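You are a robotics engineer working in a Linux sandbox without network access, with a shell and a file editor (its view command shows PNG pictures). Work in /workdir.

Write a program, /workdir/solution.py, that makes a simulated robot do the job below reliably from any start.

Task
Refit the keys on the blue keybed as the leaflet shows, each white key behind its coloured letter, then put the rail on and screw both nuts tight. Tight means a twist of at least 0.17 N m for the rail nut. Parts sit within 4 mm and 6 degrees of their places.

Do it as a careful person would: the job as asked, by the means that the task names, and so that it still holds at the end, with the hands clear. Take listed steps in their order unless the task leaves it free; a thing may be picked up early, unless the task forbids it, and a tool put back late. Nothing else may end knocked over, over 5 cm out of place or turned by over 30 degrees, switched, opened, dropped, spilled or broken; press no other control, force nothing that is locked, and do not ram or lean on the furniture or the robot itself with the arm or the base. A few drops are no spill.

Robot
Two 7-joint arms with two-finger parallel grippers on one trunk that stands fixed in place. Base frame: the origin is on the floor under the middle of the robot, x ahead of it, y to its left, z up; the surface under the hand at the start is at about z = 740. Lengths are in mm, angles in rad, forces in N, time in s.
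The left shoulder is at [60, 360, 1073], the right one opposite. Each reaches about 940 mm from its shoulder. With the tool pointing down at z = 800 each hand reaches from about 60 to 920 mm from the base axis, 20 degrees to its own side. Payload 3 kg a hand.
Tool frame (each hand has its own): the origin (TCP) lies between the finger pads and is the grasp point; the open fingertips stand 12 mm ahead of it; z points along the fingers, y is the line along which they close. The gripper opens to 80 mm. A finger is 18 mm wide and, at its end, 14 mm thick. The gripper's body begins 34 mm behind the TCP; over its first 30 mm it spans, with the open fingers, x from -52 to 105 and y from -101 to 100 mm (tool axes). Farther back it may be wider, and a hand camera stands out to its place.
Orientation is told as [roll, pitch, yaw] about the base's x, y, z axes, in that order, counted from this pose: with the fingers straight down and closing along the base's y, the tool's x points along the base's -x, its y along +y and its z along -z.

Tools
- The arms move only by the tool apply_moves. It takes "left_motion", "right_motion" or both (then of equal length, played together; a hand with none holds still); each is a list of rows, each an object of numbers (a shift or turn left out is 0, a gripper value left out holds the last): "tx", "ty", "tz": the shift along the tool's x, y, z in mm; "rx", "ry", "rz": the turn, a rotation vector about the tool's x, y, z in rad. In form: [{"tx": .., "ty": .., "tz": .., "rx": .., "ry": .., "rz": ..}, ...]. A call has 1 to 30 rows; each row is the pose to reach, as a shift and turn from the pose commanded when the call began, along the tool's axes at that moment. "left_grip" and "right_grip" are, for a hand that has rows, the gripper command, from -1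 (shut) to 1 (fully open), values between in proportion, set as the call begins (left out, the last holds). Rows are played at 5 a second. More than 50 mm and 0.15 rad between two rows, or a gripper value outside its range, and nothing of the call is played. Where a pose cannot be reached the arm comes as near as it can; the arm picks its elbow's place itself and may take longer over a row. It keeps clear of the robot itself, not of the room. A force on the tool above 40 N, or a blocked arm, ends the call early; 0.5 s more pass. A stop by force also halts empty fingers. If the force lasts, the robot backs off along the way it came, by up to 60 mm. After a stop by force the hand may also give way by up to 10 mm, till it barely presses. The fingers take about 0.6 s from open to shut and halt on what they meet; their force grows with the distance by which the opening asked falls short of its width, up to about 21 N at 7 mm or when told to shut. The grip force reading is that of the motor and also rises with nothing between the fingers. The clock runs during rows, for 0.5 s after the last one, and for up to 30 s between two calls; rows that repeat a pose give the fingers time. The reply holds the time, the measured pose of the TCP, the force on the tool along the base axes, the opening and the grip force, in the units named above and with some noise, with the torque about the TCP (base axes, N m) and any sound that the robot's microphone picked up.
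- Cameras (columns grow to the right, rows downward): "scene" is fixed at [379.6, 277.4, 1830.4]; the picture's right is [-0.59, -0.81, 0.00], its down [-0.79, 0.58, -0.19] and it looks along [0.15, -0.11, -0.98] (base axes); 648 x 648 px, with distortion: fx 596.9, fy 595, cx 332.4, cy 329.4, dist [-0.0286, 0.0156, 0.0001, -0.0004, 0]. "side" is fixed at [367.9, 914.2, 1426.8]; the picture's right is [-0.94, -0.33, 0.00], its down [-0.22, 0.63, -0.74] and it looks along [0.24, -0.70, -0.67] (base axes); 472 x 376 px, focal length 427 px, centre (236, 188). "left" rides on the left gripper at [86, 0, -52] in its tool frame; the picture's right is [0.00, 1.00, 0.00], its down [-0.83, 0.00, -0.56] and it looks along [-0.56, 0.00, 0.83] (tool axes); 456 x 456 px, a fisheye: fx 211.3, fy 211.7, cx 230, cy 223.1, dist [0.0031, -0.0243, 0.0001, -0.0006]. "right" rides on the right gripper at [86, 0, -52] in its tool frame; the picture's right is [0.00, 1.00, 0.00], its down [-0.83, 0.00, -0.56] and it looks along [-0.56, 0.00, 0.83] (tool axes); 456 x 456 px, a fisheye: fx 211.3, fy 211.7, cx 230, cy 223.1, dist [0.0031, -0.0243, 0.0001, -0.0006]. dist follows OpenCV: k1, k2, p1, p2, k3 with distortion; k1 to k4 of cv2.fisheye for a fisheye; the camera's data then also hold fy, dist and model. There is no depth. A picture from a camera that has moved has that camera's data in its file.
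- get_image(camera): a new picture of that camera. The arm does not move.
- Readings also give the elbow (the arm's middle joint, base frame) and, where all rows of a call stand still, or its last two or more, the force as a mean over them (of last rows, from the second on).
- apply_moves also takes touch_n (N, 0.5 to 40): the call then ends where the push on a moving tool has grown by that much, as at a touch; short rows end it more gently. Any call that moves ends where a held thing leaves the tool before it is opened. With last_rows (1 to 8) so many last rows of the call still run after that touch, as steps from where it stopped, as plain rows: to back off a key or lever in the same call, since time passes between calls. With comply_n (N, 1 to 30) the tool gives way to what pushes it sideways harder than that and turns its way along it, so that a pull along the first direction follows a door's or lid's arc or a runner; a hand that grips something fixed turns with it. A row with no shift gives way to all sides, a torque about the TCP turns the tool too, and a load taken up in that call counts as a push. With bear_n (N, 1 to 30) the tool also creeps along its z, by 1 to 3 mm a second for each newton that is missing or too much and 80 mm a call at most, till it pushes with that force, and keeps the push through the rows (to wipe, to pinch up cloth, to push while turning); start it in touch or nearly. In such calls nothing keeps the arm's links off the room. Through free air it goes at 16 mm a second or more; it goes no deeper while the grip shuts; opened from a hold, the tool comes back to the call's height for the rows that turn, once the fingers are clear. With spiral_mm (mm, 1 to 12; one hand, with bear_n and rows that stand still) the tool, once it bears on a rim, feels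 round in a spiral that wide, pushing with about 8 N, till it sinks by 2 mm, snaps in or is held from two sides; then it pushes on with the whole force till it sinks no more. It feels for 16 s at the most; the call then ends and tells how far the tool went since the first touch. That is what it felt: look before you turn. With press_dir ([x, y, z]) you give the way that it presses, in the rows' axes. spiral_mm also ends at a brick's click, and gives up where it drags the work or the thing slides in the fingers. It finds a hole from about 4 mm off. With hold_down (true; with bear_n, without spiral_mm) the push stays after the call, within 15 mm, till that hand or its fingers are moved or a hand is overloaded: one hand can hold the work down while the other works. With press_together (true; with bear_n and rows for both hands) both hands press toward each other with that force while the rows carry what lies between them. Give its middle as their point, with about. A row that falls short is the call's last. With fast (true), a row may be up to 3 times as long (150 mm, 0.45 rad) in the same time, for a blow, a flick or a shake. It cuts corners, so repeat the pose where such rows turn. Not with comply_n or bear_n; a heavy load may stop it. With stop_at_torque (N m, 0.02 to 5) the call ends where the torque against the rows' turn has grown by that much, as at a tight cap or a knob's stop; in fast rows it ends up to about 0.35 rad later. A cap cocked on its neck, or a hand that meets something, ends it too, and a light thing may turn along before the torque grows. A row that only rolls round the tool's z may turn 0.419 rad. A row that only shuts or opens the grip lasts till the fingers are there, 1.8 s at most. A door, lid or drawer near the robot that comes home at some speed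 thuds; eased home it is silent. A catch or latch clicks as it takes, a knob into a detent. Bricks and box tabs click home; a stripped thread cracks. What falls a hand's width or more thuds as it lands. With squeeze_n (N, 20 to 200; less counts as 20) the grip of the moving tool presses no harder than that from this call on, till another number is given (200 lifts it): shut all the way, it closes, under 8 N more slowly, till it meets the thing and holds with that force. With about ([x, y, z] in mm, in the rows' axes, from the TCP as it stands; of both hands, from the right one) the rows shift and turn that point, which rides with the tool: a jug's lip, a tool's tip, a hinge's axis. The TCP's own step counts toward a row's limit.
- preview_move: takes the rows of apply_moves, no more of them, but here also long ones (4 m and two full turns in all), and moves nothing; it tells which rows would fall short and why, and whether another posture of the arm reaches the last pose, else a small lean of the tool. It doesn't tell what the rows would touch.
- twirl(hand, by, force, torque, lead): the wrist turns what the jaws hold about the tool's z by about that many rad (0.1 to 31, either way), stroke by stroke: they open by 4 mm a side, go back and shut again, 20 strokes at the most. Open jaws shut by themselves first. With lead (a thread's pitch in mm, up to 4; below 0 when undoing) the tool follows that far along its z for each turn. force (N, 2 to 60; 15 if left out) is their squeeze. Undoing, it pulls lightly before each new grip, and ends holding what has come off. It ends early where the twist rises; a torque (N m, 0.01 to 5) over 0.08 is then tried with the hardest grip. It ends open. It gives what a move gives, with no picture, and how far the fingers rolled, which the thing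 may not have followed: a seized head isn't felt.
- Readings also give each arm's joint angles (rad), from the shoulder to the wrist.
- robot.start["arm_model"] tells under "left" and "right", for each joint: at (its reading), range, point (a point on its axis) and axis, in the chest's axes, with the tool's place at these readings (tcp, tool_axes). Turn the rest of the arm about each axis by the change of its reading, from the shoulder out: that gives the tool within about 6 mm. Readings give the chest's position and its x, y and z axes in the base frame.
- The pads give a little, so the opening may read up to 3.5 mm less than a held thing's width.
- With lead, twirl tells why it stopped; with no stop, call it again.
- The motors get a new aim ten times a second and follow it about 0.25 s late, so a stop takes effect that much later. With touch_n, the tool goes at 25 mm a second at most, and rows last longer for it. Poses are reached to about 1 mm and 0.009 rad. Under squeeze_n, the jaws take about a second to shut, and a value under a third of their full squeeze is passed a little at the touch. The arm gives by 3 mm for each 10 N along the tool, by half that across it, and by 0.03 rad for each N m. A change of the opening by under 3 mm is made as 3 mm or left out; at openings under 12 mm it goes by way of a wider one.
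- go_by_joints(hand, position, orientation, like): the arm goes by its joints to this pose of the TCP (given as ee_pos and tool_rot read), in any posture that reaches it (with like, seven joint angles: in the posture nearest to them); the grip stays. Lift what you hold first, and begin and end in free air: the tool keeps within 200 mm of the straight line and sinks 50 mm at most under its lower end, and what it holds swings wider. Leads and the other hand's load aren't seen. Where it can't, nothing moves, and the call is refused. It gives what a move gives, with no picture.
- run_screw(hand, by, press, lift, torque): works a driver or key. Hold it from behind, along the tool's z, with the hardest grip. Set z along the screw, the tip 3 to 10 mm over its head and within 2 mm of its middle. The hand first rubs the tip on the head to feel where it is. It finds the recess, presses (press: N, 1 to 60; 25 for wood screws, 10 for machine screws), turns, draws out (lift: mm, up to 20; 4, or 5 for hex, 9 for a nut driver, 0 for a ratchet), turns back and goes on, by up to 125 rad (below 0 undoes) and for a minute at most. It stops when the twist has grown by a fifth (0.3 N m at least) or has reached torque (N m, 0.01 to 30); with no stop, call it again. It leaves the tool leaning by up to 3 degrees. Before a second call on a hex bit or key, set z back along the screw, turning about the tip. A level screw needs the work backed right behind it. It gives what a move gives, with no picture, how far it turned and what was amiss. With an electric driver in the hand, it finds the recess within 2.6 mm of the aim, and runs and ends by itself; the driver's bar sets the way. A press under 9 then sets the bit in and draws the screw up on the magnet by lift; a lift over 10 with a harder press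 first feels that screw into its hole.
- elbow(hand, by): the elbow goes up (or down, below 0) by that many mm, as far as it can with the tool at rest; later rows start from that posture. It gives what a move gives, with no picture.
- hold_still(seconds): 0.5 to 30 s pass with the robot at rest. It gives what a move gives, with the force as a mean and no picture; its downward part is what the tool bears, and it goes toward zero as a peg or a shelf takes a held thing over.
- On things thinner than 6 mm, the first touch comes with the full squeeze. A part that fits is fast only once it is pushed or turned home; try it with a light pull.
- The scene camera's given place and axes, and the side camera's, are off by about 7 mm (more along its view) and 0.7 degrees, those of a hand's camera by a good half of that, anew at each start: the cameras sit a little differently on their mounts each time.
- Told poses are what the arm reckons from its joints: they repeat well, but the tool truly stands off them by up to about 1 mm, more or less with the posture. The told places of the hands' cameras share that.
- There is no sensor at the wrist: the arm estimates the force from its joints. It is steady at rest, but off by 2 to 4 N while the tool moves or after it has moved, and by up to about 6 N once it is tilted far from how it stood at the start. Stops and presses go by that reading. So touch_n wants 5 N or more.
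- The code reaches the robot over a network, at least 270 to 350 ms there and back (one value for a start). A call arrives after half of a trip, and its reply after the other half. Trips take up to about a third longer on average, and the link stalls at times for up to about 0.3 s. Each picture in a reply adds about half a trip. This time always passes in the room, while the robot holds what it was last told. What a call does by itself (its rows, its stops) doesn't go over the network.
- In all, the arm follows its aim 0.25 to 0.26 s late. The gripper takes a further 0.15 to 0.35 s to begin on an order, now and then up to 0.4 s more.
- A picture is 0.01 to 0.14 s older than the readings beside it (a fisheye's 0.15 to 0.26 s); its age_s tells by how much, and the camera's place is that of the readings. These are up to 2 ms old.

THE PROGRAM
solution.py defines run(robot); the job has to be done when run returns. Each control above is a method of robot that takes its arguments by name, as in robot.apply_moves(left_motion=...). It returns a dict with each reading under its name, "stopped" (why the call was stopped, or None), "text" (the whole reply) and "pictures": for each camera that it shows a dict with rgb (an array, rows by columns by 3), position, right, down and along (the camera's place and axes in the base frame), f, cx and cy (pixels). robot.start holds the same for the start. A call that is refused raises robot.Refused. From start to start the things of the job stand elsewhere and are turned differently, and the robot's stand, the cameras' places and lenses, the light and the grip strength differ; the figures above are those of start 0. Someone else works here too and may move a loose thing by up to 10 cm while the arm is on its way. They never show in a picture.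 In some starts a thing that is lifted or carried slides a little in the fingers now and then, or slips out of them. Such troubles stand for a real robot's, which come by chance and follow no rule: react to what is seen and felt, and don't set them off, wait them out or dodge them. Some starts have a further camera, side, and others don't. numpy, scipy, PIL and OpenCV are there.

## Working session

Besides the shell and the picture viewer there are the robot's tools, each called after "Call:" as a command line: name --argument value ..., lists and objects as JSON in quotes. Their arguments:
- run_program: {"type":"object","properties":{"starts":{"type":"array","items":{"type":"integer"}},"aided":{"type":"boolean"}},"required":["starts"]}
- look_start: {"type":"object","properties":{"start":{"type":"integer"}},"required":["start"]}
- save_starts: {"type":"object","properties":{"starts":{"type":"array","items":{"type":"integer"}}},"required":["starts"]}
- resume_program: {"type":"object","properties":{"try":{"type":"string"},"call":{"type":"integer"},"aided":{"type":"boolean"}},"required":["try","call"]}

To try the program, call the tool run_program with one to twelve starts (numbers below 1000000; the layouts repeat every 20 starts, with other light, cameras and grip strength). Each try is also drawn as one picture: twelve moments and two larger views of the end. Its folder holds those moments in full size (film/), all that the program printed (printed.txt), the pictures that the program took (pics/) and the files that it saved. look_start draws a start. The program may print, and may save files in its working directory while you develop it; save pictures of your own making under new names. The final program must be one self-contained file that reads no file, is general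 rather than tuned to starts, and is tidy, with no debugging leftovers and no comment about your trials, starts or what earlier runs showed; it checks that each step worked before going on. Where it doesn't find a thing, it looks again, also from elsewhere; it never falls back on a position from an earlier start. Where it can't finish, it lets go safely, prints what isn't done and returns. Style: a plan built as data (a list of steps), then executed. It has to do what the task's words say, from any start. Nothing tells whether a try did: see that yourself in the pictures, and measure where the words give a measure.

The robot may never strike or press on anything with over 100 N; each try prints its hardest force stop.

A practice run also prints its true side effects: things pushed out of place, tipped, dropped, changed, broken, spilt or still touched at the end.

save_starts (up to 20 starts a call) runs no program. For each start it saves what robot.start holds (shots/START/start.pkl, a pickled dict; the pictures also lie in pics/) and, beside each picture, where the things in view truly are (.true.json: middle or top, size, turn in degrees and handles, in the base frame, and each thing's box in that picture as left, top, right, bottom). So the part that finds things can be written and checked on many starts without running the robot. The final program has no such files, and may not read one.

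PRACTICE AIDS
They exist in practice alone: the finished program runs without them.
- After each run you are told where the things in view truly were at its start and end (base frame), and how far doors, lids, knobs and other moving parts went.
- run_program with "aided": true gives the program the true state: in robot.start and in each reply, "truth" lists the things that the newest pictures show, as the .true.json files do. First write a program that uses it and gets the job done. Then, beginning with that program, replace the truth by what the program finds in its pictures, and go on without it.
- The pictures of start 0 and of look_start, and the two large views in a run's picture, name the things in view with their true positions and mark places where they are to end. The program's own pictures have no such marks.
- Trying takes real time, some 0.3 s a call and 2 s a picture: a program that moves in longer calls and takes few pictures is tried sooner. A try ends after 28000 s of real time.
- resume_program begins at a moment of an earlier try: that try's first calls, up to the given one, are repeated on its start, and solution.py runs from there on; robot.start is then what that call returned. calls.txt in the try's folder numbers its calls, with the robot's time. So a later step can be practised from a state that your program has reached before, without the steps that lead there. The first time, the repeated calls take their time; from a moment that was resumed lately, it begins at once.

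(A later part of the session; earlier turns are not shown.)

```bash
cd /workdir; cat src/a_head.py src/b_shapes.py
```

```text
"""Refit an octave of keys on the keybed, put the rail on and screw both nuts tight.

Every part is a small model of convex bodies. It is found in the pictures by its colours, and its
pose is then fitted to the edges that the hand cameras see. Lengths are in mm, angles in rad.
"""
import functools
import itertools
from collections import namedtuple

import cv2
import numpy as np
from scipy import ndimage
from scipy.spatial import ConvexHull
from scipy.spatial.transform import Rotation


# ---------------------------------------------------------------- poses

def pose(x=0.0, y=0.0, z=0.0, rx=0.0, ry=0.0, rz=0.0):
    """A 4 x 4 pose from a shift and a rotation vector."""
    matrix = np.eye(4)
    matrix[:3, :3] = cv2.Rodrigues(np.array([rx, ry, rz], float))[0]
    matrix[:3, 3] = x, y, z
    return matrix


def offset(start, end):
    """Shift and rotation vector that lead from one pose to another, along the axes of the first."""
    step = np.linalg.inv(start) @ end
    return np.r_[step[:3, 3], Rotation.from_matrix(step[:3, :3]).as_rotvec()]


def carry(matrix, points):
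    return np.asarray(points, float) @ matrix[:3, :3].T + matrix[:3, 3]


def heading(matrix):
    """The turn of a pose about the vertical, read from its y axis."""
    return np.arctan2(-matrix[0, 1], matrix[1, 1])


def unit(vectors):
    return vectors / (np.linalg.norm(vectors, axis=-1, keepdims=True) + 1e-12)


def grid(*axes):
    return np.array(list(itertools.product(*axes)), float)


# ---------------------------------------------------------------- the parts' shapes

# A paint is a band of tints (log red / green, log green / blue) from its palest to its fullest look,
# with the band's half width and the least and most brightness.
PAINTS = {
    'white': ((0.00, 0.03), (0.06, 0.17), 0.09, 115, 999), 'black': ((0.04, 0.07), (0.00, 0.11), 0.11, 0, 125),
    'bed': ((-0.12, -0.07), (-0.28, -0.28), 0.11, 15, 190), 'felt': ((0.50, 0.00), (1.20, 0.15), 0.22, 10, 160),
    'rail': ((0.27, 0.22), (0.36, 0.36), 0.14, 12, 135), 'brass': ((0.21, 0.82), (0.35, 1.90), 0.20, 12, 999),
    'mat': ((-0.13, 0.27), (-0.32, 0.45), 0.12, 25, 180), 'wood': ((0.20, 0.40), (0.32, 0.62), 0.11, 70, 999),
    'red': ((0.44, 0.14), (1.40, 0.30), 0.15, 30, 190), 'orange': ((0.19, 0.31), (0.85, 1.00), 0.11, 50, 999),
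    'yellow': ((0.05, 0.42), (0.25, 1.50), 0.11, 60, 999), 'green': ((-0.13, 0.27), (-0.80, 0.85), 0.12, 30, 999),
    'teal': ((-0.20, 0.10), (-1.10, 0.08), 0.12, 35, 999), 'blue': ((-0.09, -0.09), (-0.60, -0.65), 0.12, 30, 999),
    'purple': ((0.14, -0.12), (0.45, -0.70), 0.12, 30, 999), 'pink': ((0.17, 0.00), (0.58, -0.06), 0.11, 95, 999),
    'hole': ((0.00, 0.00), (0.10, 0.30), 3.00, 0, 150),
}
USUAL_COLOURS = {'mat': (85, 100, 74), 'wood': (188, 148, 92)}  # pictures are balanced to show these


class Body:
    """A convex body of one paint. Cameras find it by the rim of its top face or by its outline."""

    def __init__(self, corners, paint=None, seen_by=None):
        self.corners, self.paint, self.seen_by = np.array(corners, float), paint, seen_by
        hull = ConvexHull(self.corners)
        self.planes = np.unique(hull.equations.round(5), axis=0)
        self.flat = np.ptp(self.corners[:, 2]) < 0.5
        rows = []
        for face, (triangle, neighbours) in enumerate(zip(hull.simplices, hull.neighbors)):
            for opposite, other in enumerate(neighbours):
                normals = hull.equations[[face, other], :3]
                start, end = self.corners[np.delete(triangle, opposite)]
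                length = np.linalg.norm(end - start)
                if other > face and normals[0] @ normals[1] < 0.9999 and length > 1:
                    count = round(np.sqrt(length) / 1.25)
                    rows += [[start + (end - start) * (i + 0.5) / count, (end - start) / length, *normals]
                             for i in range(count)]
        self.edges = np.array(rows)  # point, direction and the normals of the two faces

    def distance(self, points):
        return (points @ self.planes[:, :3].T + self.planes[:, 3]).max(axis=-1)

    def hides(self, eye, points):
        """Which lines of sight from the eye to the points pass through the body."""
        near = self.planes[:, :3] @ eye + self.planes[:, 3] + 0.3
        far = points @ self.planes[:, :3].T + self.planes[:, 3] + 0.3
        cut = near / (near - far + 1e-9)
        enter = np.where(near > 0, np.where(far < 0, cut, 2), 0).max(axis=1)
        leave = np.where((near <= 0) & (far > 0), cut, 1).min(axis=1)
        return enter < leave


def block(x, y, z, paint=None, seen_by=None):
    return Body(grid(x, y, z), paint, seen_by)


def disc(x, y, radius, z, paint=None, seen_by=None, sides=16):
    turns = np.arange(sides) * 2 * np.pi / sides
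    return Body([(x + radius * np.cos(t), y + radius * np.sin(t), h) for t in turns for h in z], paint, seen_by)


def around(middle, size):
    return middle - size / 2, middle + size / 2


class Shape:
    """Bodies in a frame whose origin lies in the middle of the part's underside."""

    def __init__(self, kind, bodies):
        self.kind, self.bodies = kind, bodies
        self.sweep = {'nut': 0.01, 'rail': np.pi}.get(kind, 2 * np.pi)  # a further turn shows nothing new
        self.solid = [body for body in bodies if not body.flat]
        self.corners = np.vstack([body.corners for body in bodies])
        self.skin = np.vstack([np.vstack([body.corners, body.edges[:, 0]]) for body in self.solid])
        edges, owners = [], []
        for body in bodies:
            if body.seen_by:
                beyond = body.edges[:, 0] + 0.1 * (body.edges[:, 2] + body.edges[:, 3])
                joined = np.zeros(len(beyond), bool)
                for other in self.solid:
                    if other is not body and other.paint == body.paint:
                        joined |= other.distance(beyond) < 0.15
                edges += list(body.edges[~joined])
                owners += [body] * int((~joined).sum())
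        self.edges = np.array(edges)
        self.paints = np.array([body.paint for body in owners])
        self.by_top = np.array([body.seen_by == 'top' for body in owners])
        self.on_flat = np.array([body.flat for body in owners])


PIN_X = [-86.95 + 14.1 * i for i in range(5)] + [-16.79 + 13.43 * i for i in range(7)] + [82.25]
WHITE_NOTES = {'C': (0, 'red'), 'D': (2, 'orange'), 'E': (4, 'yellow'), 'F': (5, 'green'),
               'G': (7, 'teal'), 'A': (9, 'blue'), 'B': (11, 'purple'), 'high C': (12, 'pink')}
DOTS = [paint for _, paint in WHITE_NOTES.values()]
BLACK_NOTES = {'C sharp': 1, 'D sharp': 3, 'F sharp': 6, 'G sharp': 8, 'A sharp': 10}
LETTER_X = {note: (i - 3.5) * 23.5 for i, note in enumerate(WHITE_NOTES)}
STUD_X, STUD_Y, STUD_TOP, POST_TOP, KEY_REST = 108.0, 82.0, 83.0, 59.0, 27.0


def bed_shape():
    bodies = [block((-119.5, 119.5), (-107.5, 107.5), (6, 18.7), 'bed', 'top'),
              block((-97, 97), (-80.1, -68.2), (19.6, 19.8), 'felt', 'top'),
              block((-97, 97), (87, 96.6), (18.7, 27), 'felt')]
    bodies += [disc(LETTER_X[note], -96.2, 8.2, (18.7, 18.8), paint, 'top', 12)
               for note, (_, paint) in WHITE_NOTES.items()]
    for i, x in enumerate(PIN_X):
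        y = 9.8 if i in BLACK_NOTES.values() else -18.2
        bodies.append(block(around(x, 11), around(y, 9), (18.7, KEY_REST), 'felt', 'outline'))
    for x in (-STUD_X, STUD_X):
        bodies += [block(around(x, 20), around(STUD_Y, 40), (18.7, POST_TOP), 'bed', 'top'),
                   disc(x, STUD_Y, 3, (POST_TOP, STUD_TOP), sides=6)]
    return Shape('bed', bodies)


def white_shape(note):
    pin, paint = WHITE_NOTES[note]
    tail = PIN_X[pin] - LETTER_X[note]
    width = 22.5 if pin == 12 else 13.1 if pin < 5 else 12.4
    return Shape('white', [block(around(tail, width), (-40, 90), (0, 20), 'white', 'top'),
                           block(around(0, 22.5), (-90, -40), (0, 20), 'white', 'top'),
                           disc(0, -73, 8.1, (20, 20.1), paint, 'top'),
                           block(around(tail, 4), around(75, 7), (20, 20.1), 'hole', 'top')])


def black_shape():
    front = np.vstack([grid((-6, 6), (-64, 23), (0, 20)), grid((-4.7, 4.7), (-57, 22.9), (30.6,))])
    return Shape('black', [Body(front, 'black', 'outline'), block((-6, 6), (23, 64), (0, 20), 'black', 'outline'),
                           block(around(0, 4), around(49, 7), (20, 20.1), 'hole', 'top')])


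def rail_shape():
    return Shape('rail', [block((-16, 16), (-120, 120), (0, 12), 'rail', 'outline')]
                 + [disc(0, y, 3.8, (12, 12.1), 'hole', 'top', 12) for y in (-STUD_X, STUD_X)])


def nut_shape():
    return Shape('nut', [disc(0, 0, 12.3, (5.5, 14), 'brass', 'outline', 24),
                         disc(0, 0, 7, (0, 5.5), 'brass', 'outline'), disc(0, 0, 3, (14, 14.1), 'hole', 'top', 10)])


@functools.lru_cache
def finger_shape(opening):
    """Both fingers in the tool's frame."""
    bodies = []
    for side in (-1, 1):
        inner = opening / 2
        bodies += [block((-9, 9), side * (inner + np.array([0, 14])), (-10, 12)),
                   Body(np.vstack([grid((-10, 10), side * (inner + np.array([0, 15])), (-10,)),
                                   grid((-11, 11), side * (inner + np.array([4, 30])), (-26, -36))]))]
    return Shape('fingers', bodies)


@functools.lru_cache
def hand_shape(opening):
    """Fingers, gripper body and camera in the tool's frame."""
    return Shape('hand', finger_shape(opening).bodies + [block((-52, 52), (-101, 101), (-90, -34)),
                                                         block((52, 105), (-35, 35), (-90, -34))])


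class Thing:
    """A shape at a pose in the base frame. Parts that sit on the bed ride with it."""

    def __init__(self, shape, place):
        self.shape, self.place, self.riders, self.match = shape, place, [], 0.0

    def members(self):
        """Its own shape and those of its riders, each with its pose in the base frame."""
        return [(self.shape, self.place)] + [(shape, self.place @ seat) for shape, seat in self.riders]

    def skin(self):
        return np.vstack([carry(place, shape.skin) for shape, place in self.members()])

    def distance(self, points):
        return np.min([body.distance(carry(np.linalg.inv(place), points))
                       for shape, place in self.members() for body in shape.solid], axis=0)

    def gap(self, others):
        """The least room between this thing and the others, below zero where they overlap."""
        own, room = self.skin(), 30.0
        for other in others:
            skin = other.skin()
            if (skin.min(axis=0) - own.max(axis=0)).max() < room > (own.min(axis=0) - skin.max(axis=0)).max():
                room = min(room, other.distance(own).min(), self.distance(skin).min())
        return room


BED, BLACK, RAIL, NUT = bed_shape(), black_shape(), rail_shape(), nut_shape()

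# Each part's shape and its seat in the bed's frame: x runs up the scale, y to the back.
Part = namedtuple('Part', 'shape seat')
PARTS = {
    **{note: Part(white_shape(note), pose(LETTER_X[note], 6.8, KEY_REST)) for note in WHITE_NOTES},
    **{note: Part(BLACK, pose(PIN_X[pin], 32.8, KEY_REST)) for note, pin in BLACK_NOTES.items()},
    'rail': Part(RAIL, pose(0, STUD_Y, POST_TOP, rz=np.pi / 2)),
    'left nut': Part(NUT, pose(-STUD_X, STUD_Y, POST_TOP + 12)),
    'right nut': Part(NUT, pose(STUD_X, STUD_Y, POST_TOP + 12)),
}
```

```bash
cd /workdir; cat src/c_vision.py src/d_bench.py
```

```text
# ---------------------------------------------------------------- seeing

SIGHT = 340.0  # beyond this a hand camera shows too little of an edge
Marks = namedtuple('Marks', 'points pixels normals scale paints by_top')


def sample(image, pixels):
    pixels = pixels.astype(np.float32)
    return cv2.remap(image, pixels[..., 0], pixels[..., 1], cv2.INTER_LINEAR)


def likeness(rgb, paint):
    """How well colours agree with a paint, from 0 to 1."""
    pale, full, width, dark, bright = PAINTS[paint]
    band = np.subtract(full, pale)
    tint = -np.diff(np.log(rgb + 6), axis=-1) - pale
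    off = ((tint - np.clip(tint @ band / (band @ band), 0, 1)[..., None] * band) ** 2).sum(axis=-1) / width ** 2
    level = rgb.mean(axis=-1) + 1
    agree = 1 / ((1 + off ** 3) * (1 + (dark / level) ** 6) * (1 + (level / bright) ** 6))
    return np.maximum(agree, 1 / (1 + (level / 45) ** 4)) if paint == 'black' else agree


class Camera:
    """What is known of a camera's colours and of the way that it sits on its mount."""

    def __init__(self):
        self.gain, self.error = np.ones(3, np.float32), np.zeros(6)
        self.doubt = np.r_[[3.0] * 3, [0.007] * 3]

    def balance(self, views):
        """Take the brightness and the colour cast out of its pictures, going by the mats and the table."""
        views = [view for view in views if view.camera is self]
        for _ in range(2):
            colours = np.vstack([view.rgb[30:-130:3, 60:-60:3].reshape(-1, 3) for view in views])
            patches = {paint: colours[likeness(colours, paint) > 0.3] for paint in USUAL_COLOURS}
            gains = [USUAL_COLOURS[paint] / np.median(patch, axis=0) for paint, patch in patches.items() if len(patch)]
            gain = np.float32(np.mean(gains or [1], axis=0))
            self.gain *= gain
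            for view in views:
                view.rgb, view.maps = view.rgb * gain, {}


class View:
    def __init__(self, picture, camera, tool=None, opening=0.0):
        self.camera, self.tool, self.jitter, self.maps = camera, tool, np.zeros(6), {}
        self.rgb = picture['rgb'] * camera.gain
        self.told = np.eye(4)
        left, _, right = np.linalg.svd(np.array([picture['right'], picture['down'], picture['along']], float).T)
        self.told[:3, :3], self.told[:3, 3] = left @ right, picture['position']
        self.focal = np.array([picture['f'], picture.get('fy', picture['f'])])
        self.centre = np.array([picture['cx'], picture['cy']])
        self.dist = np.array(picture.get('dist', np.zeros(5)), float)
        self.fisheye = picture.get('model') == 'fisheye'
        self.fingers = [] if tool is None else [(finger_shape(round(opening)), tool)]

    @property
    def place(self):
        return self.told @ pose(*(self.camera.error + self.jitter))

    def lens(self, rays):
        radius = np.hypot(rays[..., 0], rays[..., 1]) + 1e-9
        k = self.dist
        if self.fisheye:
            bent = np.minimum(np.arctan2(radius, rays[..., 2]), 1.4)
            bent = bent * np.polyval([k[3], k[2], k[1], k[0], 1], bent ** 2)
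        else:
            bent = np.minimum(radius / np.maximum(rays[..., 2], 1), 1.5)
            bent = bent * np.polyval([k[4], k[1], k[0], 1], bent ** 2)
        return self.centre + self.focal * rays[..., :2] * (bent / radius)[..., None]

    def project(self, points):
        return self.lens(carry(np.linalg.inv(self.place), points))

    def slopes(self, points):
        """How far each point moves in the picture for each mm along the base axes (n x 2 x 3)."""
        return (self.project(points[:, None] + 0.05 * np.eye(3)) - self.project(points)[:, None]).swapaxes(1, 2) / 0.05

    def shows(self, points, things=()):
        """Which points lie in the picture and are hidden neither by the hand nor by the things."""
        pixels, eye = self.project(points), self.place[:3, 3]
        size = np.array(self.rgb.shape[1::-1])
        shown = ((pixels > 4) & (pixels < size - 5)).all(axis=1)
        if self.tool is not None:
            rays = (points - eye) @ self.tool[:3, :3]
            shown &= np.linalg.norm(pixels - size / 2, axis=1) < size[0] / 2 - 7
            shown &= np.arctan2(-rays[:, 0], rays[:, 2]) < 1.34
        for shape, place in self.fingers + [member for thing in things for member in thing.members()]:
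            inward = np.linalg.inv(place)
            for body in shape.solid:
                shown[shown] = ~body.hides(carry(inward, eye), carry(inward, points[shown]))
        return shown

    def paint_map(self, paint):
        if paint not in self.maps:
            self.maps[paint] = likeness(cv2.GaussianBlur(self.rgb, (0, 0), 0.8), paint).astype(np.float32)
        return self.maps[paint]

    def marks(self, thing, others):
        """The points on a thing's edges that this picture should show, with their outward normals."""
        parts, eye = [], self.place[:3, 3]
        for shape, place in thing.members():
            edges = shape.edges @ place[:3, :3].T
            edges[:, 0] += place[:3, 3]
            facing = np.einsum('nfk,nk->nf', edges[:, 2:], unit(eye - edges[:, 0]))
            upward = np.where(shape.on_flat[:, None], shape.edges[:, 2:, 2], edges[:, 2:, 2]) > 0.72
            inner = np.where(shape.by_top[:, None], upward, facing > 0)
            use = (inner.sum(axis=1) == 1) & ((facing * inner).sum(axis=1) > 0.12 * shape.by_top)
            outward = np.einsum('nfk,nf->nk', edges[:, 2:], np.where(shape.by_top[:, None], ~inner, True) * 1.0)
            parts.append((edges[use, 0], edges[use, 1], outward[use], shape.paints[use], shape.by_top[use]))
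        points, along, outward, paints, by_top = map(np.concatenate, zip(*parts))
        shown = np.linalg.norm(points - eye, axis=1) < (SIGHT if self.fisheye else np.inf)
        shown[shown] = self.shows(points[shown], [thing] + [other for other in others if other is not thing])
        points, slopes = points[shown], self.slopes(points[shown])
        along, outward = (np.einsum('nij,nj->ni', slopes, way[shown]) for way in (along, outward))
        normals = unit(along[:, ::-1] * [1, -1])
        normals *= np.sign((normals * outward).sum(axis=1))[:, None]
        scale = np.maximum(1, 0.6 * self.focal[0] / np.linalg.norm(points - eye, axis=1))
        return Marks(points, self.project(points), normals, scale, paints[shown], by_top[shown])

    def find_edges(self, marks, reach):
        """For each mark the pixel of the nearest fitting edge along its normal, and how sure that is."""
        steps = np.arange(-reach - 3, reach + 3.1, 0.5)
        across = marks.normals * marks.scale[:, None]
        line = marks.pixels[:, None] + across[:, None] * steps[:, None]
        colours = np.mean([sample(self.rgb, line + k * across[:, None, ::-1] * [1, -1]) for k in (-1, 0, 1)], axis=0)
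        slope = np.linalg.norm(ndimage.gaussian_filter1d(colours, 1.2, axis=1, order=1), axis=2)
        colours = ndimage.uniform_filter1d(colours, 3, axis=1)
        agree = np.zeros(colours.shape[:2])
        for paint in set(marks.paints):
            agree[marks.paints == paint] = likeness(colours[marks.paints == paint], paint)
        inside, outside, middle = np.s_[:, 1:-9], np.s_[:, 9:-1], np.s_[:, 5:-5]
        level = np.log(colours.mean(axis=2) + 10)
        lighter_inside = np.where(np.isin(marks.paints, ('black', 'hole')), -1, marks.by_top)[:, None]
        shading = np.clip(4 * lighter_inside * (level[:, 2:-8] - level[:, 8:-2]), 0, 1)
        worth = np.maximum(agree[inside] - agree[outside], agree[inside] * shading)
        before, peak, after = slope[:, 4:-6], slope[middle], slope[:, 6:-4]
        worth *= (peak >= before) & (peak > after)
        worth *= peak / (peak + 1.0)
        rows = np.arange(len(worth))
        best = rows, (worth / (1 + (steps[5:-5] / reach) ** 2)).argmax(axis=1)
        bend = np.minimum(before[best] - 2 * peak[best] + after[best], -1e-6)
        found = steps[5:-5][best[1]] + np.clip(0.25 * (before[best] - after[best]) / bend, -0.25, 0.25)
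        return marks.pixels + across * found[:, None], np.clip((worth[best] - 0.1) / 0.3, 0, 1)


def levers(slopes, points, place):
    """How the pixels follow a shift and turn along the axes of a pose, from their slopes in the base frame."""
    arms = (points - place[:3, 3]).reshape(slopes.shape[:1] + (1,) * (slopes.ndim - 2) + (3,))
    return np.concatenate([slopes @ place[:3, :3], np.cross(arms, slopes) @ place[:3, :3]], axis=-1)


def snap(thing, views, others, doubt):
    """Coarse fit: try many poses within the doubt, and keep the one that has the paint inside the edges."""
    random = np.random.default_rng(0)
    for shrink, gap in ((1.0, 3.5), (0.5, 2.5), (0.25, 2.0)):
        tries = random.normal(size=(700, 6)) * doubt * shrink * random.uniform(0.3, 1, (700, 1))
        tries[0] = 0
        score = np.zeros(len(tries))
        for view in views:
            marks = view.marks(thing, others)
            moves = levers(view.slopes(marks.points), marks.points, thing.place)
            for paint in set(marks.paints):
                pick = np.flatnonzero(marks.paints == paint)
                pick = pick[::1 + len(pick) // 80]
                pixels = marks.pixels[pick] + (moves[pick] @ tries.T).transpose(2, 0, 1)
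                across = marks.normals[pick] * marks.scale[pick, None] * gap
                image = view.paint_map(paint)
                score += (sample(image, pixels - across) - sample(image, pixels + across)).sum(axis=1)
        thing.place = thing.place @ pose(*tries[score.argmax()])


def fit(things, views, others, doubts, jitter=False, calibrate=False, reaches=(4, 2.5, 1.5)):
    """Fine fit: move the things, within their doubts, till their edges lie on those in the pictures.

    With jitter each picture may be a little off its told place; with calibrate the cameras' mounts
    are fitted too. Each thing's match becomes the share of its edges that were found in place.
    """
    cameras = list({view.camera: None for view in views})
    unknowns = things + views + cameras
    columns = {unknown: slice(6 * i, 6 * i + 6) for i, unknown in enumerate(unknowns)}
    sigma = np.concatenate(list(doubts) + [np.r_[[0.3] * 3, [0.001] * 3] * jitter] * len(views)
                           + [camera.doubt * calibrate for camera in cameras])
    first = [thing.place for thing in things] + [view.jitter for view in views] + [c.error for c in cameras]
    change = np.zeros(len(sigma))
    for reach in reaches:
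        seen = [(thing, view, view.marks(thing, things + others)) for thing in things for view in views]
        seen = [(thing, view, marks, carry(np.linalg.inv(thing.place), marks.points), *view.find_edges(marks, reach))
                for thing, view, marks in seen if len(marks.points)]
        for _ in range(3):
            normal, gradient = np.eye(len(sigma)), change.copy()
            hits = {thing: [] for thing in things}
            for thing, view, marks, own, found, sure in seen:
                points = carry(thing.place, own)
                across = marks.normals / marks.scale[:, None]
                miss = ((view.project(points) - found) * across).sum(axis=1)
                slopes = np.einsum('ni,nij->nj', across, view.slopes(points))
                by_camera = -levers(slopes, points, view.place)
                where = np.r_[columns[thing], columns[view], columns[view.camera]]
                rows = np.hstack([levers(slopes, points, thing.place), by_camera, by_camera]) * sigma[where]
                weight = sure / (1 + (miss / (0.5 * reach)) ** 2) ** 2 / 0.6 ** 2
                normal[np.ix_(where, where)] += rows.T @ (rows * weight[:, None])
                gradient[where] += rows.T @ (weight * miss)
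                hits[thing] += list(sure * (np.abs(miss) < 1.0))
            change -= np.linalg.solve(normal, gradient)
            for unknown, start in zip(unknowns, first):
                step = (change * sigma)[columns[unknown]]
                if unknown in things:
                    unknown.place = start @ pose(*step)
                elif unknown in views:
                    unknown.jitter = start + step
                else:
                    unknown.error = start + step
    for thing in things:
        thing.match = sum(hits[thing]) / (len(hits[thing]) + 3)


class TopView:
    """The pictures laid onto level planes, to look for the parts by their paints."""
    CELL = 2.5

    def __init__(self, views, low, high):
        self.views, self.looks, self.maps = views, {}, {}
        self.xs, self.ys = (np.arange(a, b, self.CELL) for a, b in zip(low, high))

    def paint_map(self, paint, height):
        height = 5 * round(height / 5)
        if height not in self.looks:
            points = np.stack(np.meshgrid(self.xs, self.ys, [height]), axis=-1)[:, :, 0]
            self.looks[height] = []
            for view in self.views:
                rays = view.place[:3, 3] - points
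                weight = unit(rays)[..., 2] ** 6 / np.abs(rays[..., 2]) ** 2
                shown = unit(rays)[..., 2] > 0.45
                shown[shown] = view.shows(points[shown])
                self.looks[height].append((view, view.project(points), weight * shown))
        if (paint, height) not in self.maps:
            looks = self.looks[height]
            total = sum(weight * sample(view.paint_map(paint), pixels) for view, pixels, weight in looks)
            self.maps[paint, height] = np.float32(total / (sum(look[2] for look in looks) + 1e-12))
        return self.maps[paint, height]

    def paint_at(self, paint, points):
        cells = (points[None, :, :2] - (self.xs[0], self.ys[0])) / self.CELL
        return sample(self.paint_map(paint, points[0, 2]), cells)[0]

    def stencils(self, members, turn):
        """For each paint that shows from above: its height and a filter that answers to it."""
        tops = [(body, carry(pose(rz=turn) @ place, body.corners)) for shape, place in members for body in shape.bodies
                if body.paint not in (None, 'hole') and (not body.flat or place[2, 2] > 0.7)]
        tops.sort(key=lambda top: top[1][:, 2].max())
        half = int(max(np.abs(corners[:, :2]).max() for _, corners in tops) / self.CELL) + 6
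        canvas = np.zeros((2 * (2 * half + 1),) * 2, np.uint8)
        heights = {}
        for body, corners in tops:
            heights.setdefault(body.paint, corners[:, 2].max())
            outline = cv2.convexHull(np.int32((corners[:, :2] * 2 / self.CELL + 2 * half + 0.5) * 16))
            cv2.fillConvexPoly(canvas, outline, list(heights).index(body.paint) + 1, shift=4)
        for number, (paint, height) in enumerate(heights.items(), 1):
            inside = cv2.resize(np.float32(canvas == number), None, fx=0.5, fy=0.5, interpolation=cv2.INTER_AREA)
            ring = cv2.dilate(inside, np.ones((11, 11))) - cv2.dilate(inside, np.ones((3, 3)))
            if paint in DOTS:
                ring *= cv2.resize(np.float32(canvas > 0), None, fx=0.5, fy=0.5, interpolation=cv2.INTER_AREA)
            if inside.any():
                yield paint, height, inside / inside.sum() - ring / ring.sum()

    def search(self, thing, count):
        """The likeliest poses of a thing that is slid and turned on the level at which it lies."""
        rest = pose(*-thing.place[:2, 3]) @ thing.place
        members = [(shape, pose(*-thing.place[:2, 3]) @ place) for shape, place in thing.members()]
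        turns = np.arange(0, thing.shape.sweep, np.pi / 36)
        scores = np.array([np.mean([np.sqrt(np.maximum(cv2.filter2D(self.paint_map(paint, height), -1, stencil), 0))
                                    for paint, height, stencil in self.stencils(members, turn)], axis=0) ** 2
                           for turn in turns])
        best = scores.max(axis=0)
        peaks = np.argwhere((best == ndimage.maximum_filter(best, 13)) & (best > 0.1))
        peaks = sorted(map(tuple, peaks), key=lambda peak: -best[peak])[:count]
        self.last = [best[p] for p in peaks]  #D
        return [pose(self.xs[column], self.ys[row], rz=turns[scores[:, row, column].argmax()]) @ rest
                for row, column in peaks]


# ---------------------------------------------------------------- what lies where

TABLE = 740.0
GOOD_MATCH = {'bed': 0.5, 'white': 0.62, 'black': 0.55, 'rail': 0.6, 'nut': 0.5}
# Doubts: how far a thing may be off along and about its own axes.
UNSURE = np.array([5, 5, 4, 0.015, 0.015, 0.05])
NUDGED = np.array([2, 2, 0.7, 0.004, 0.01, 0.015])
BED_UNSURE = np.array([6, 6, 3, 0.002, 0.002, 0.04])
BED_NUDGED = np.array([1.5, 1.5, 0.5, 0.001, 0.001, 0.01])


def well_seen(thing):
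    return thing.match > GOOD_MATCH[thing.shape.kind]


def lying(shape, level, roll=0.0):
    """A thing that lies on a level, rolled about its long axis."""
    lowest = carry(pose(ry=roll), shape.corners)[:, 2].min()
    return Thing(shape, pose(z=level - lowest, ry=roll))


class Bench:
    """The bed with the parts that are fitted, and the loose parts whose places are known."""

    def __init__(self):
        self.bed = Thing(BED, pose(z=TABLE))
        self.fitted = {}
        self.loose = []

    @property
    def things(self):
        return [self.bed] + self.loose

    @property
    def level(self):
        return self.bed.place[2, 3]

    def set_fitted(self, name, seat):
        """Note where on the bed a part sits; None takes it off."""
        self.fitted.pop(name, None)
        if seat is not None:
            self.fitted[name] = seat
        self.bed.riders = [(PARTS[name].shape, seat) for name, seat in self.fitted.items()]

    def missing(self):
        """The shapes of the parts that are neither fitted nor found."""
        shapes = [part.shape for name, part in PARTS.items() if name not in self.fitted]
        for thing in self.loose:
            shapes.remove(thing.shape)
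        return shapes

    def track(self, thing, views, doubt):
        """Fit a thing near its known pose. The pose changes only if the pictures show it there."""
        before, results = thing.place, []
        for coarse in (False, True):
            thing.place = before
            if coarse:
                snap(thing, views, self.things, doubt * 2)
            fit([thing], views, self.things, [doubt], jitter=len(views) > 1)
            results.append((thing.match - 0.1 * coarse, thing.match, thing.place))
        _, thing.match, place = max(results, key=lambda result: result[0])
        thing.place = place if well_seen(thing) else before
        return well_seen(thing)

    def find_bed(self, views, middle, radius, calibrate=False):
        top, before = TopView(views, middle - radius, middle + radius), self.bed.place
        self.bed.place = pose(z=self.level)
        for place in top.search(self.bed, 2):
            self.bed.place = place
            snap(self.bed, views, [], BED_UNSURE)
            fit([self.bed], views, [], [BED_UNSURE], True, calibrate, reaches=(8, 6, 4, 2.5, 1.5))
            print('bed', self.bed.place[:3, 3].round(1), round(self.bed.match, 2))  #D
            if well_seen(self.bed):
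                return True
        self.bed.place = before
        return False

    def find_loose(self, views, low, high, lies=((6, 0.0),)):
        """Search the pictures for the missing parts, lying at these heights over the table and rolls."""
        top, missing, found = TopView(views, low, high), self.missing(), []
        for (height, roll), shape in itertools.product(lies, dict.fromkeys(missing)):
            things = (Thing(shape, place) for place in top.search(lying(shape, self.level + height, roll), 40))
            things = (thing for thing in things if self.on_table(thing, top) and not self.buried(thing, 0.4))
            for place in [thing.place for thing in itertools.islice(things, missing.count(shape) + 3)]:
                for turn in (0, np.pi) if shape is BLACK else (0,):
                    thing = Thing(shape, pose(*place[:3, 3], rz=turn) @ pose(*-place[:3, 3]) @ place)
                    snap(thing, views, self.things, UNSURE)
                    fit([thing], views, self.things, [UNSURE], reaches=(5, 4, 2.5, 1.5))
                    found += [thing] * bool(well_seen(thing) and self.on_table(thing, top))
        for thing in sorted(found, key=lambda thing: -thing.match):
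            took = thing.shape in self.missing() and not self.buried(thing, 0.1)  #D
            print('  found', took, thing.shape.kind, thing.place[:3, 3].round(), round(thing.match, 2), round(thing.ground, 2))  #D
            if thing.shape in self.missing() and not self.buried(thing, 0.1):
                self.loose.append(thing)

    def on_table(self, thing, top):
        """Whether a thing is in full view, with table, mat or known things round it (and not the leaflet, say)."""
        skin = thing.skin()
        ring = np.vstack([skin[::4] + step for step in grid((-22, 22), (-22, 22), (0,))])
        ring[:, 2] = self.level + 10
        ground = top.paint_at('mat', ring) + top.paint_at('wood', ring) > 0.3
        ground |= np.min([other.distance(ring) for other in self.things], axis=0) < 12
        thing.ground = ground.mean()  #D
        return ground.mean() > 0.5 and any(view.shows(skin).mean() > 0.85 for view in top.views)

    def buried(self, thing, share):
        """Whether more than a share of a thing lies within known things or under the table's top."""
        skin = thing.skin()
        core = (skin + np.median(skin, axis=0) * [0, 0, 1]) / [1, 1, 2]
        inside = np.min([other.distance(core) for other in self.things], axis=0) < 0.5
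        return np.mean(inside | (core[:, 2] < self.level)) > share

    def calibrate(self, views):
        """Fit all things and the cameras' mounts together."""
        doubts = [BED_UNSURE] + [UNSURE] * len(self.loose)
        fit(self.things, views, [], doubts, jitter=True, calibrate=True)
```

```bash
cd /workdir; cat src/e_arm.py
```

```text
# ---------------------------------------------------------------- moving

DOWN = np.diag([-1.0, 1.0, -1.0, 1.0])  # the tool's pose at zero roll, pitch and yaw
FINGERTIP = 12.0


class Trouble(Exception):
    """Something did not go as planned; the step has to look again and start over."""


class Slipped(Trouble):
    pass


def tool_pose(x, y, z, yaw=0.0, lean=0.0, roll=0.0):
    """Fingers down, then leaned away from the hand camera, rolled sideways and turned."""
    return pose(x, y, z, rz=yaw) @ pose(rx=roll) @ pose(ry=-lean) @ DOWN


def raised(place, by):
    return pose(z=by) @ place


def at_height(place, z):
    return raised(place, z - place[2, 3])


class Arm:
    UPPER_REACH, HAND_LENGTH, WRIST_OFFSET = 719.0, 207.0, 88.0

    def __init__(self, robot, name):
        self.robot, self.name, self.side = robot, name, 1 if name == 'left' else -1
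        self.camera, self.parked = Camera(), False
        model = robot.start['arm_model'][name]
        self.shoulder = np.add(robot.start['chest position'], model['point'][1])
        self.wrist_middle, self.wrist_range = np.mean(model['range'][6]), np.ptp(model['range'][6]) / 2
        self.read(robot.start)

    def read(self, reply):
        self.reply, self.opening = reply, reply[self.name + '_width']
        self.place = np.eye(4)
        self.place[:3, :3] = Rotation.from_euler('xyz', reply[self.name + '_tool_rot']).as_matrix()
        self.place = pose(*reply[self.name + '_ee_pos']) @ self.place @ DOWN
        if reply['stopped']: print('  STOP', self.name, self.place[:3, 3], reply['stopped'], reply[self.name + '_force'])  #D
        if 'left the tool' in (reply['stopped'] or ''):
            raise Slipped('the part slipped out of the fingers')

    def angles(self, place):
        """A tool pose as its tilt, its yaw within the wrist's range, and how far that is from the middle."""
        turn = Rotation.from_matrix((place @ DOWN)[:3, :3])
        quaternion = turn.as_quat()
        yaw = 2 * np.arctan2(quaternion[2], quaternion[3])
        dx, dy = place[:2, 3] - self.shoulder[:2]
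        middle = np.arctan2(dy, dx) + self.wrist_middle
        off = (yaw - middle + np.pi) % (2 * np.pi) - np.pi
        return (turn * Rotation.from_rotvec([0, 0, -yaw])).as_rotvec(), middle + off, off

    def spare(self, place):
        """The reach to spare at a tool pose; below zero where the arm cannot take it."""
        axis = place[:3, 2]
        wrist = place[:3, 3] - self.HAND_LENGTH * axis - self.shoulder
        wrist -= self.WRIST_OFFSET * unit(wrist - (wrist @ axis) * axis)
        return min(self.UPPER_REACH - np.linalg.norm(wrist), 100 * (self.wrist_range - abs(self.angles(place)[2])))

    def pulled_in(self, place, spare=25):
        """The pose itself, or the nearest one toward the shoulder that has this much reach to spare."""
        inward = unit((self.shoulder - place[:3, 3]) * [1, 1, 0])
        for way in range(0, 400, 10):
            nearer = pose(*inward * way) @ place
            if self.spare(nearer) >= spare:
                return nearer
        return self.pulled_in(tool_pose(*place[:3, 3]), spare)

    def between(self, start, end, pace):
        ends = [np.r_[place[:3, 3], self.angles(place)[0], self.angles(place)[1]] for place in (start, end)]
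        span = ends[1] - ends[0]
        count = 1 + int(max(np.linalg.norm(span[:3]) / pace, np.linalg.norm(span[3:]) / 0.13))
        return [pose(*row[:6]) @ pose(rz=row[6]) @ DOWN for row in np.linspace(*ends, count + 1)[1:]]

    def play(self, way, opening=None, **options):
        rows = [dict(zip(('tx', 'ty', 'tz', 'rx', 'ry', 'rz'), offset(self.place, place).tolist())) for place in way]
        options[self.name + '_motion'] = rows
        if opening is not None:
            options[self.name + '_grip'] = float(np.clip(opening / 40 - 1, -1, 1))
        self.parked = False
        self.read(self.robot.apply_moves(**options))
        return not self.reply['stopped']

    def move(self, *targets, pace=45, opening=None):
        """Go through free air by way of the targets."""
        targets = list(targets)
        for _ in range(8):
            legs = [self.between(a, b, pace) for a, b in zip([self.place] + targets, targets)]
            way = sum(legs, [])
            if not self.play(way[:20] + way[-1:] * (len(way) <= 20), opening):
                raise Trouble(f'the {self.name} arm was stopped: {self.reply["stopped"]}')
            if len(way) <= 20 and np.linalg.norm(offset(self.place, targets[-1]) * [1, 1, 1, 100, 100, 100]) < 3:
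                return
            targets = targets[min(np.searchsorted(np.cumsum([len(leg) for leg in legs]), 21), len(targets) - 1):]
        raise Trouble(f'the {self.name} arm cannot reach its aim')

    def settle(self, target):
        """Take out what is left of the way to a pose."""
        for _ in range(3):
            self.play(self.between(self.place, target, 20) + [target])
            if np.linalg.norm(offset(self.place, target) * [1, 1, 0.5, 20, 40, 80]) < 0.35:
                break

    def feel(self, target, opening=None, force=6):
        """Go slowly toward a pose and stop at a touch. Tells how much of the way is left."""
        self.play(self.between(self.place, target, 10)[-30:], opening, touch_n=force)
        return np.linalg.norm(target[:3, 3] - self.place[:3, 3])

    def search_hole(self):
        """With the held part resting on a stud's end, feel round till it slips over."""
        self.play([self.place] * 2, bear_n=7, spiral_mm=3.5, press_dir=(-self.place[2, :3]).tolist())

    def grip(self, opening):
        self.play([self.place], opening)

    def look(self):
        picture = self.robot.get_image(camera=self.name)['pictures'][self.name]
        return View(picture, self.camera, self.place, self.opening)

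    def park(self):
        if not self.parked:
            above = at_height(self.place, max(self.place[2, 3], TABLE + 160))
            self.move(above, tool_pose(400, 560 * self.side, TABLE + 280), opening=80)
            self.parked = True


# ---------------------------------------------------------------- ways to hold a part

# A hold is the tool's pose in the part's frame.
Hold = namedtuple('Hold', 'cost tool width')
Route = namedtuple('Route', 'cost arm start hold goal')
# Along a part: the best place to take it, and the first and last that will do.
HOLD_SPANS = {'white': (10, -26, 46), 'black': (0, -45, 15), 'rail': (0, -75, 75), 'nut': (0, 0, 0)}
HOLD_DEPTH = {'white': 8.5, 'black': 8.5, 'rail': 9.5, 'nut': 10.5}
SPARE = 12.0


def twins(shape, place):
    """The poses in which a part looks and fits the same."""
    count = {'nut': 12, 'rail': 2}.get(shape.kind, 1)
    return [place @ pose(rz=2 * np.pi * i / count) for i in range(count)]


@functools.lru_cache
def holds(shape, rolls=(0.0,)):
    best, first, last = HOLD_SPANS[shape.kind]
    body = shape.solid[0].corners
    middle, width, top = (body[:, 0].min() + body[:, 0].max()) / 2, np.ptp(body[:, 0]), body[:, 2].max()
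    found = []
    for y, lean, flip, roll in itertools.product(np.linspace(first, last, 1 + int(last - first) // 12),
                                                 (0, 0.12, 0.24, -0.12, -0.24, -0.4), (0, 1), rolls):
        if not flip or shape.kind in ('white', 'black'):
            z = top - HOLD_DEPTH[shape.kind] + FINGERTIP * np.cos(lean) + 7 * abs(np.sin(lean))
            cost = abs(y - best) / 10 + 25 * abs(lean) + 15 * flip + 100 * abs(roll)
            found.append(Hold(cost, tool_pose(middle, y, z, np.pi * (0.5 + flip), lean, roll), width))
    return found


def levelled(thing):
    """A thing's pose without the slight tilts that closing fingers take out anyway."""
    place = thing.place
    roll = np.arctan2(-place[2, 0], place[2, 2])
    if thing.shape is NUT and place[2, 2] > 0.985:
        return pose(*place[:3, 3])
    return place @ pose(ry=-roll) if abs(roll) < 0.12 else place


def routes(arms, thing, goals, rolls=(0.0,)):
    """The ways for one arm to take a thing and bring it to one of the goals, the easiest first."""
    def strain(arm, tool):
        spare = arm.spare(tool)
        return np.inf if spare < SPARE else max(0, 40 - spare) / 4 + abs(arm.angles(tool)[1])

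    found = []
    for arm, hold in itertools.product(arms, holds(thing.shape, rolls)):
        ends = [strain(arm, goal @ hold.tool) for goal in goals]
        if min(ends) < np.inf:
            for start in twins(thing.shape, levelled(thing)):
                cost = hold.cost + strain(arm, start @ hold.tool) + min(ends) + 2 * arm.parked
                if cost < np.inf:
                    found.append(Route(cost, arm, start, hold, goals[np.argmin(ends)]))
    return sorted(found, key=lambda route: route.cost)
```

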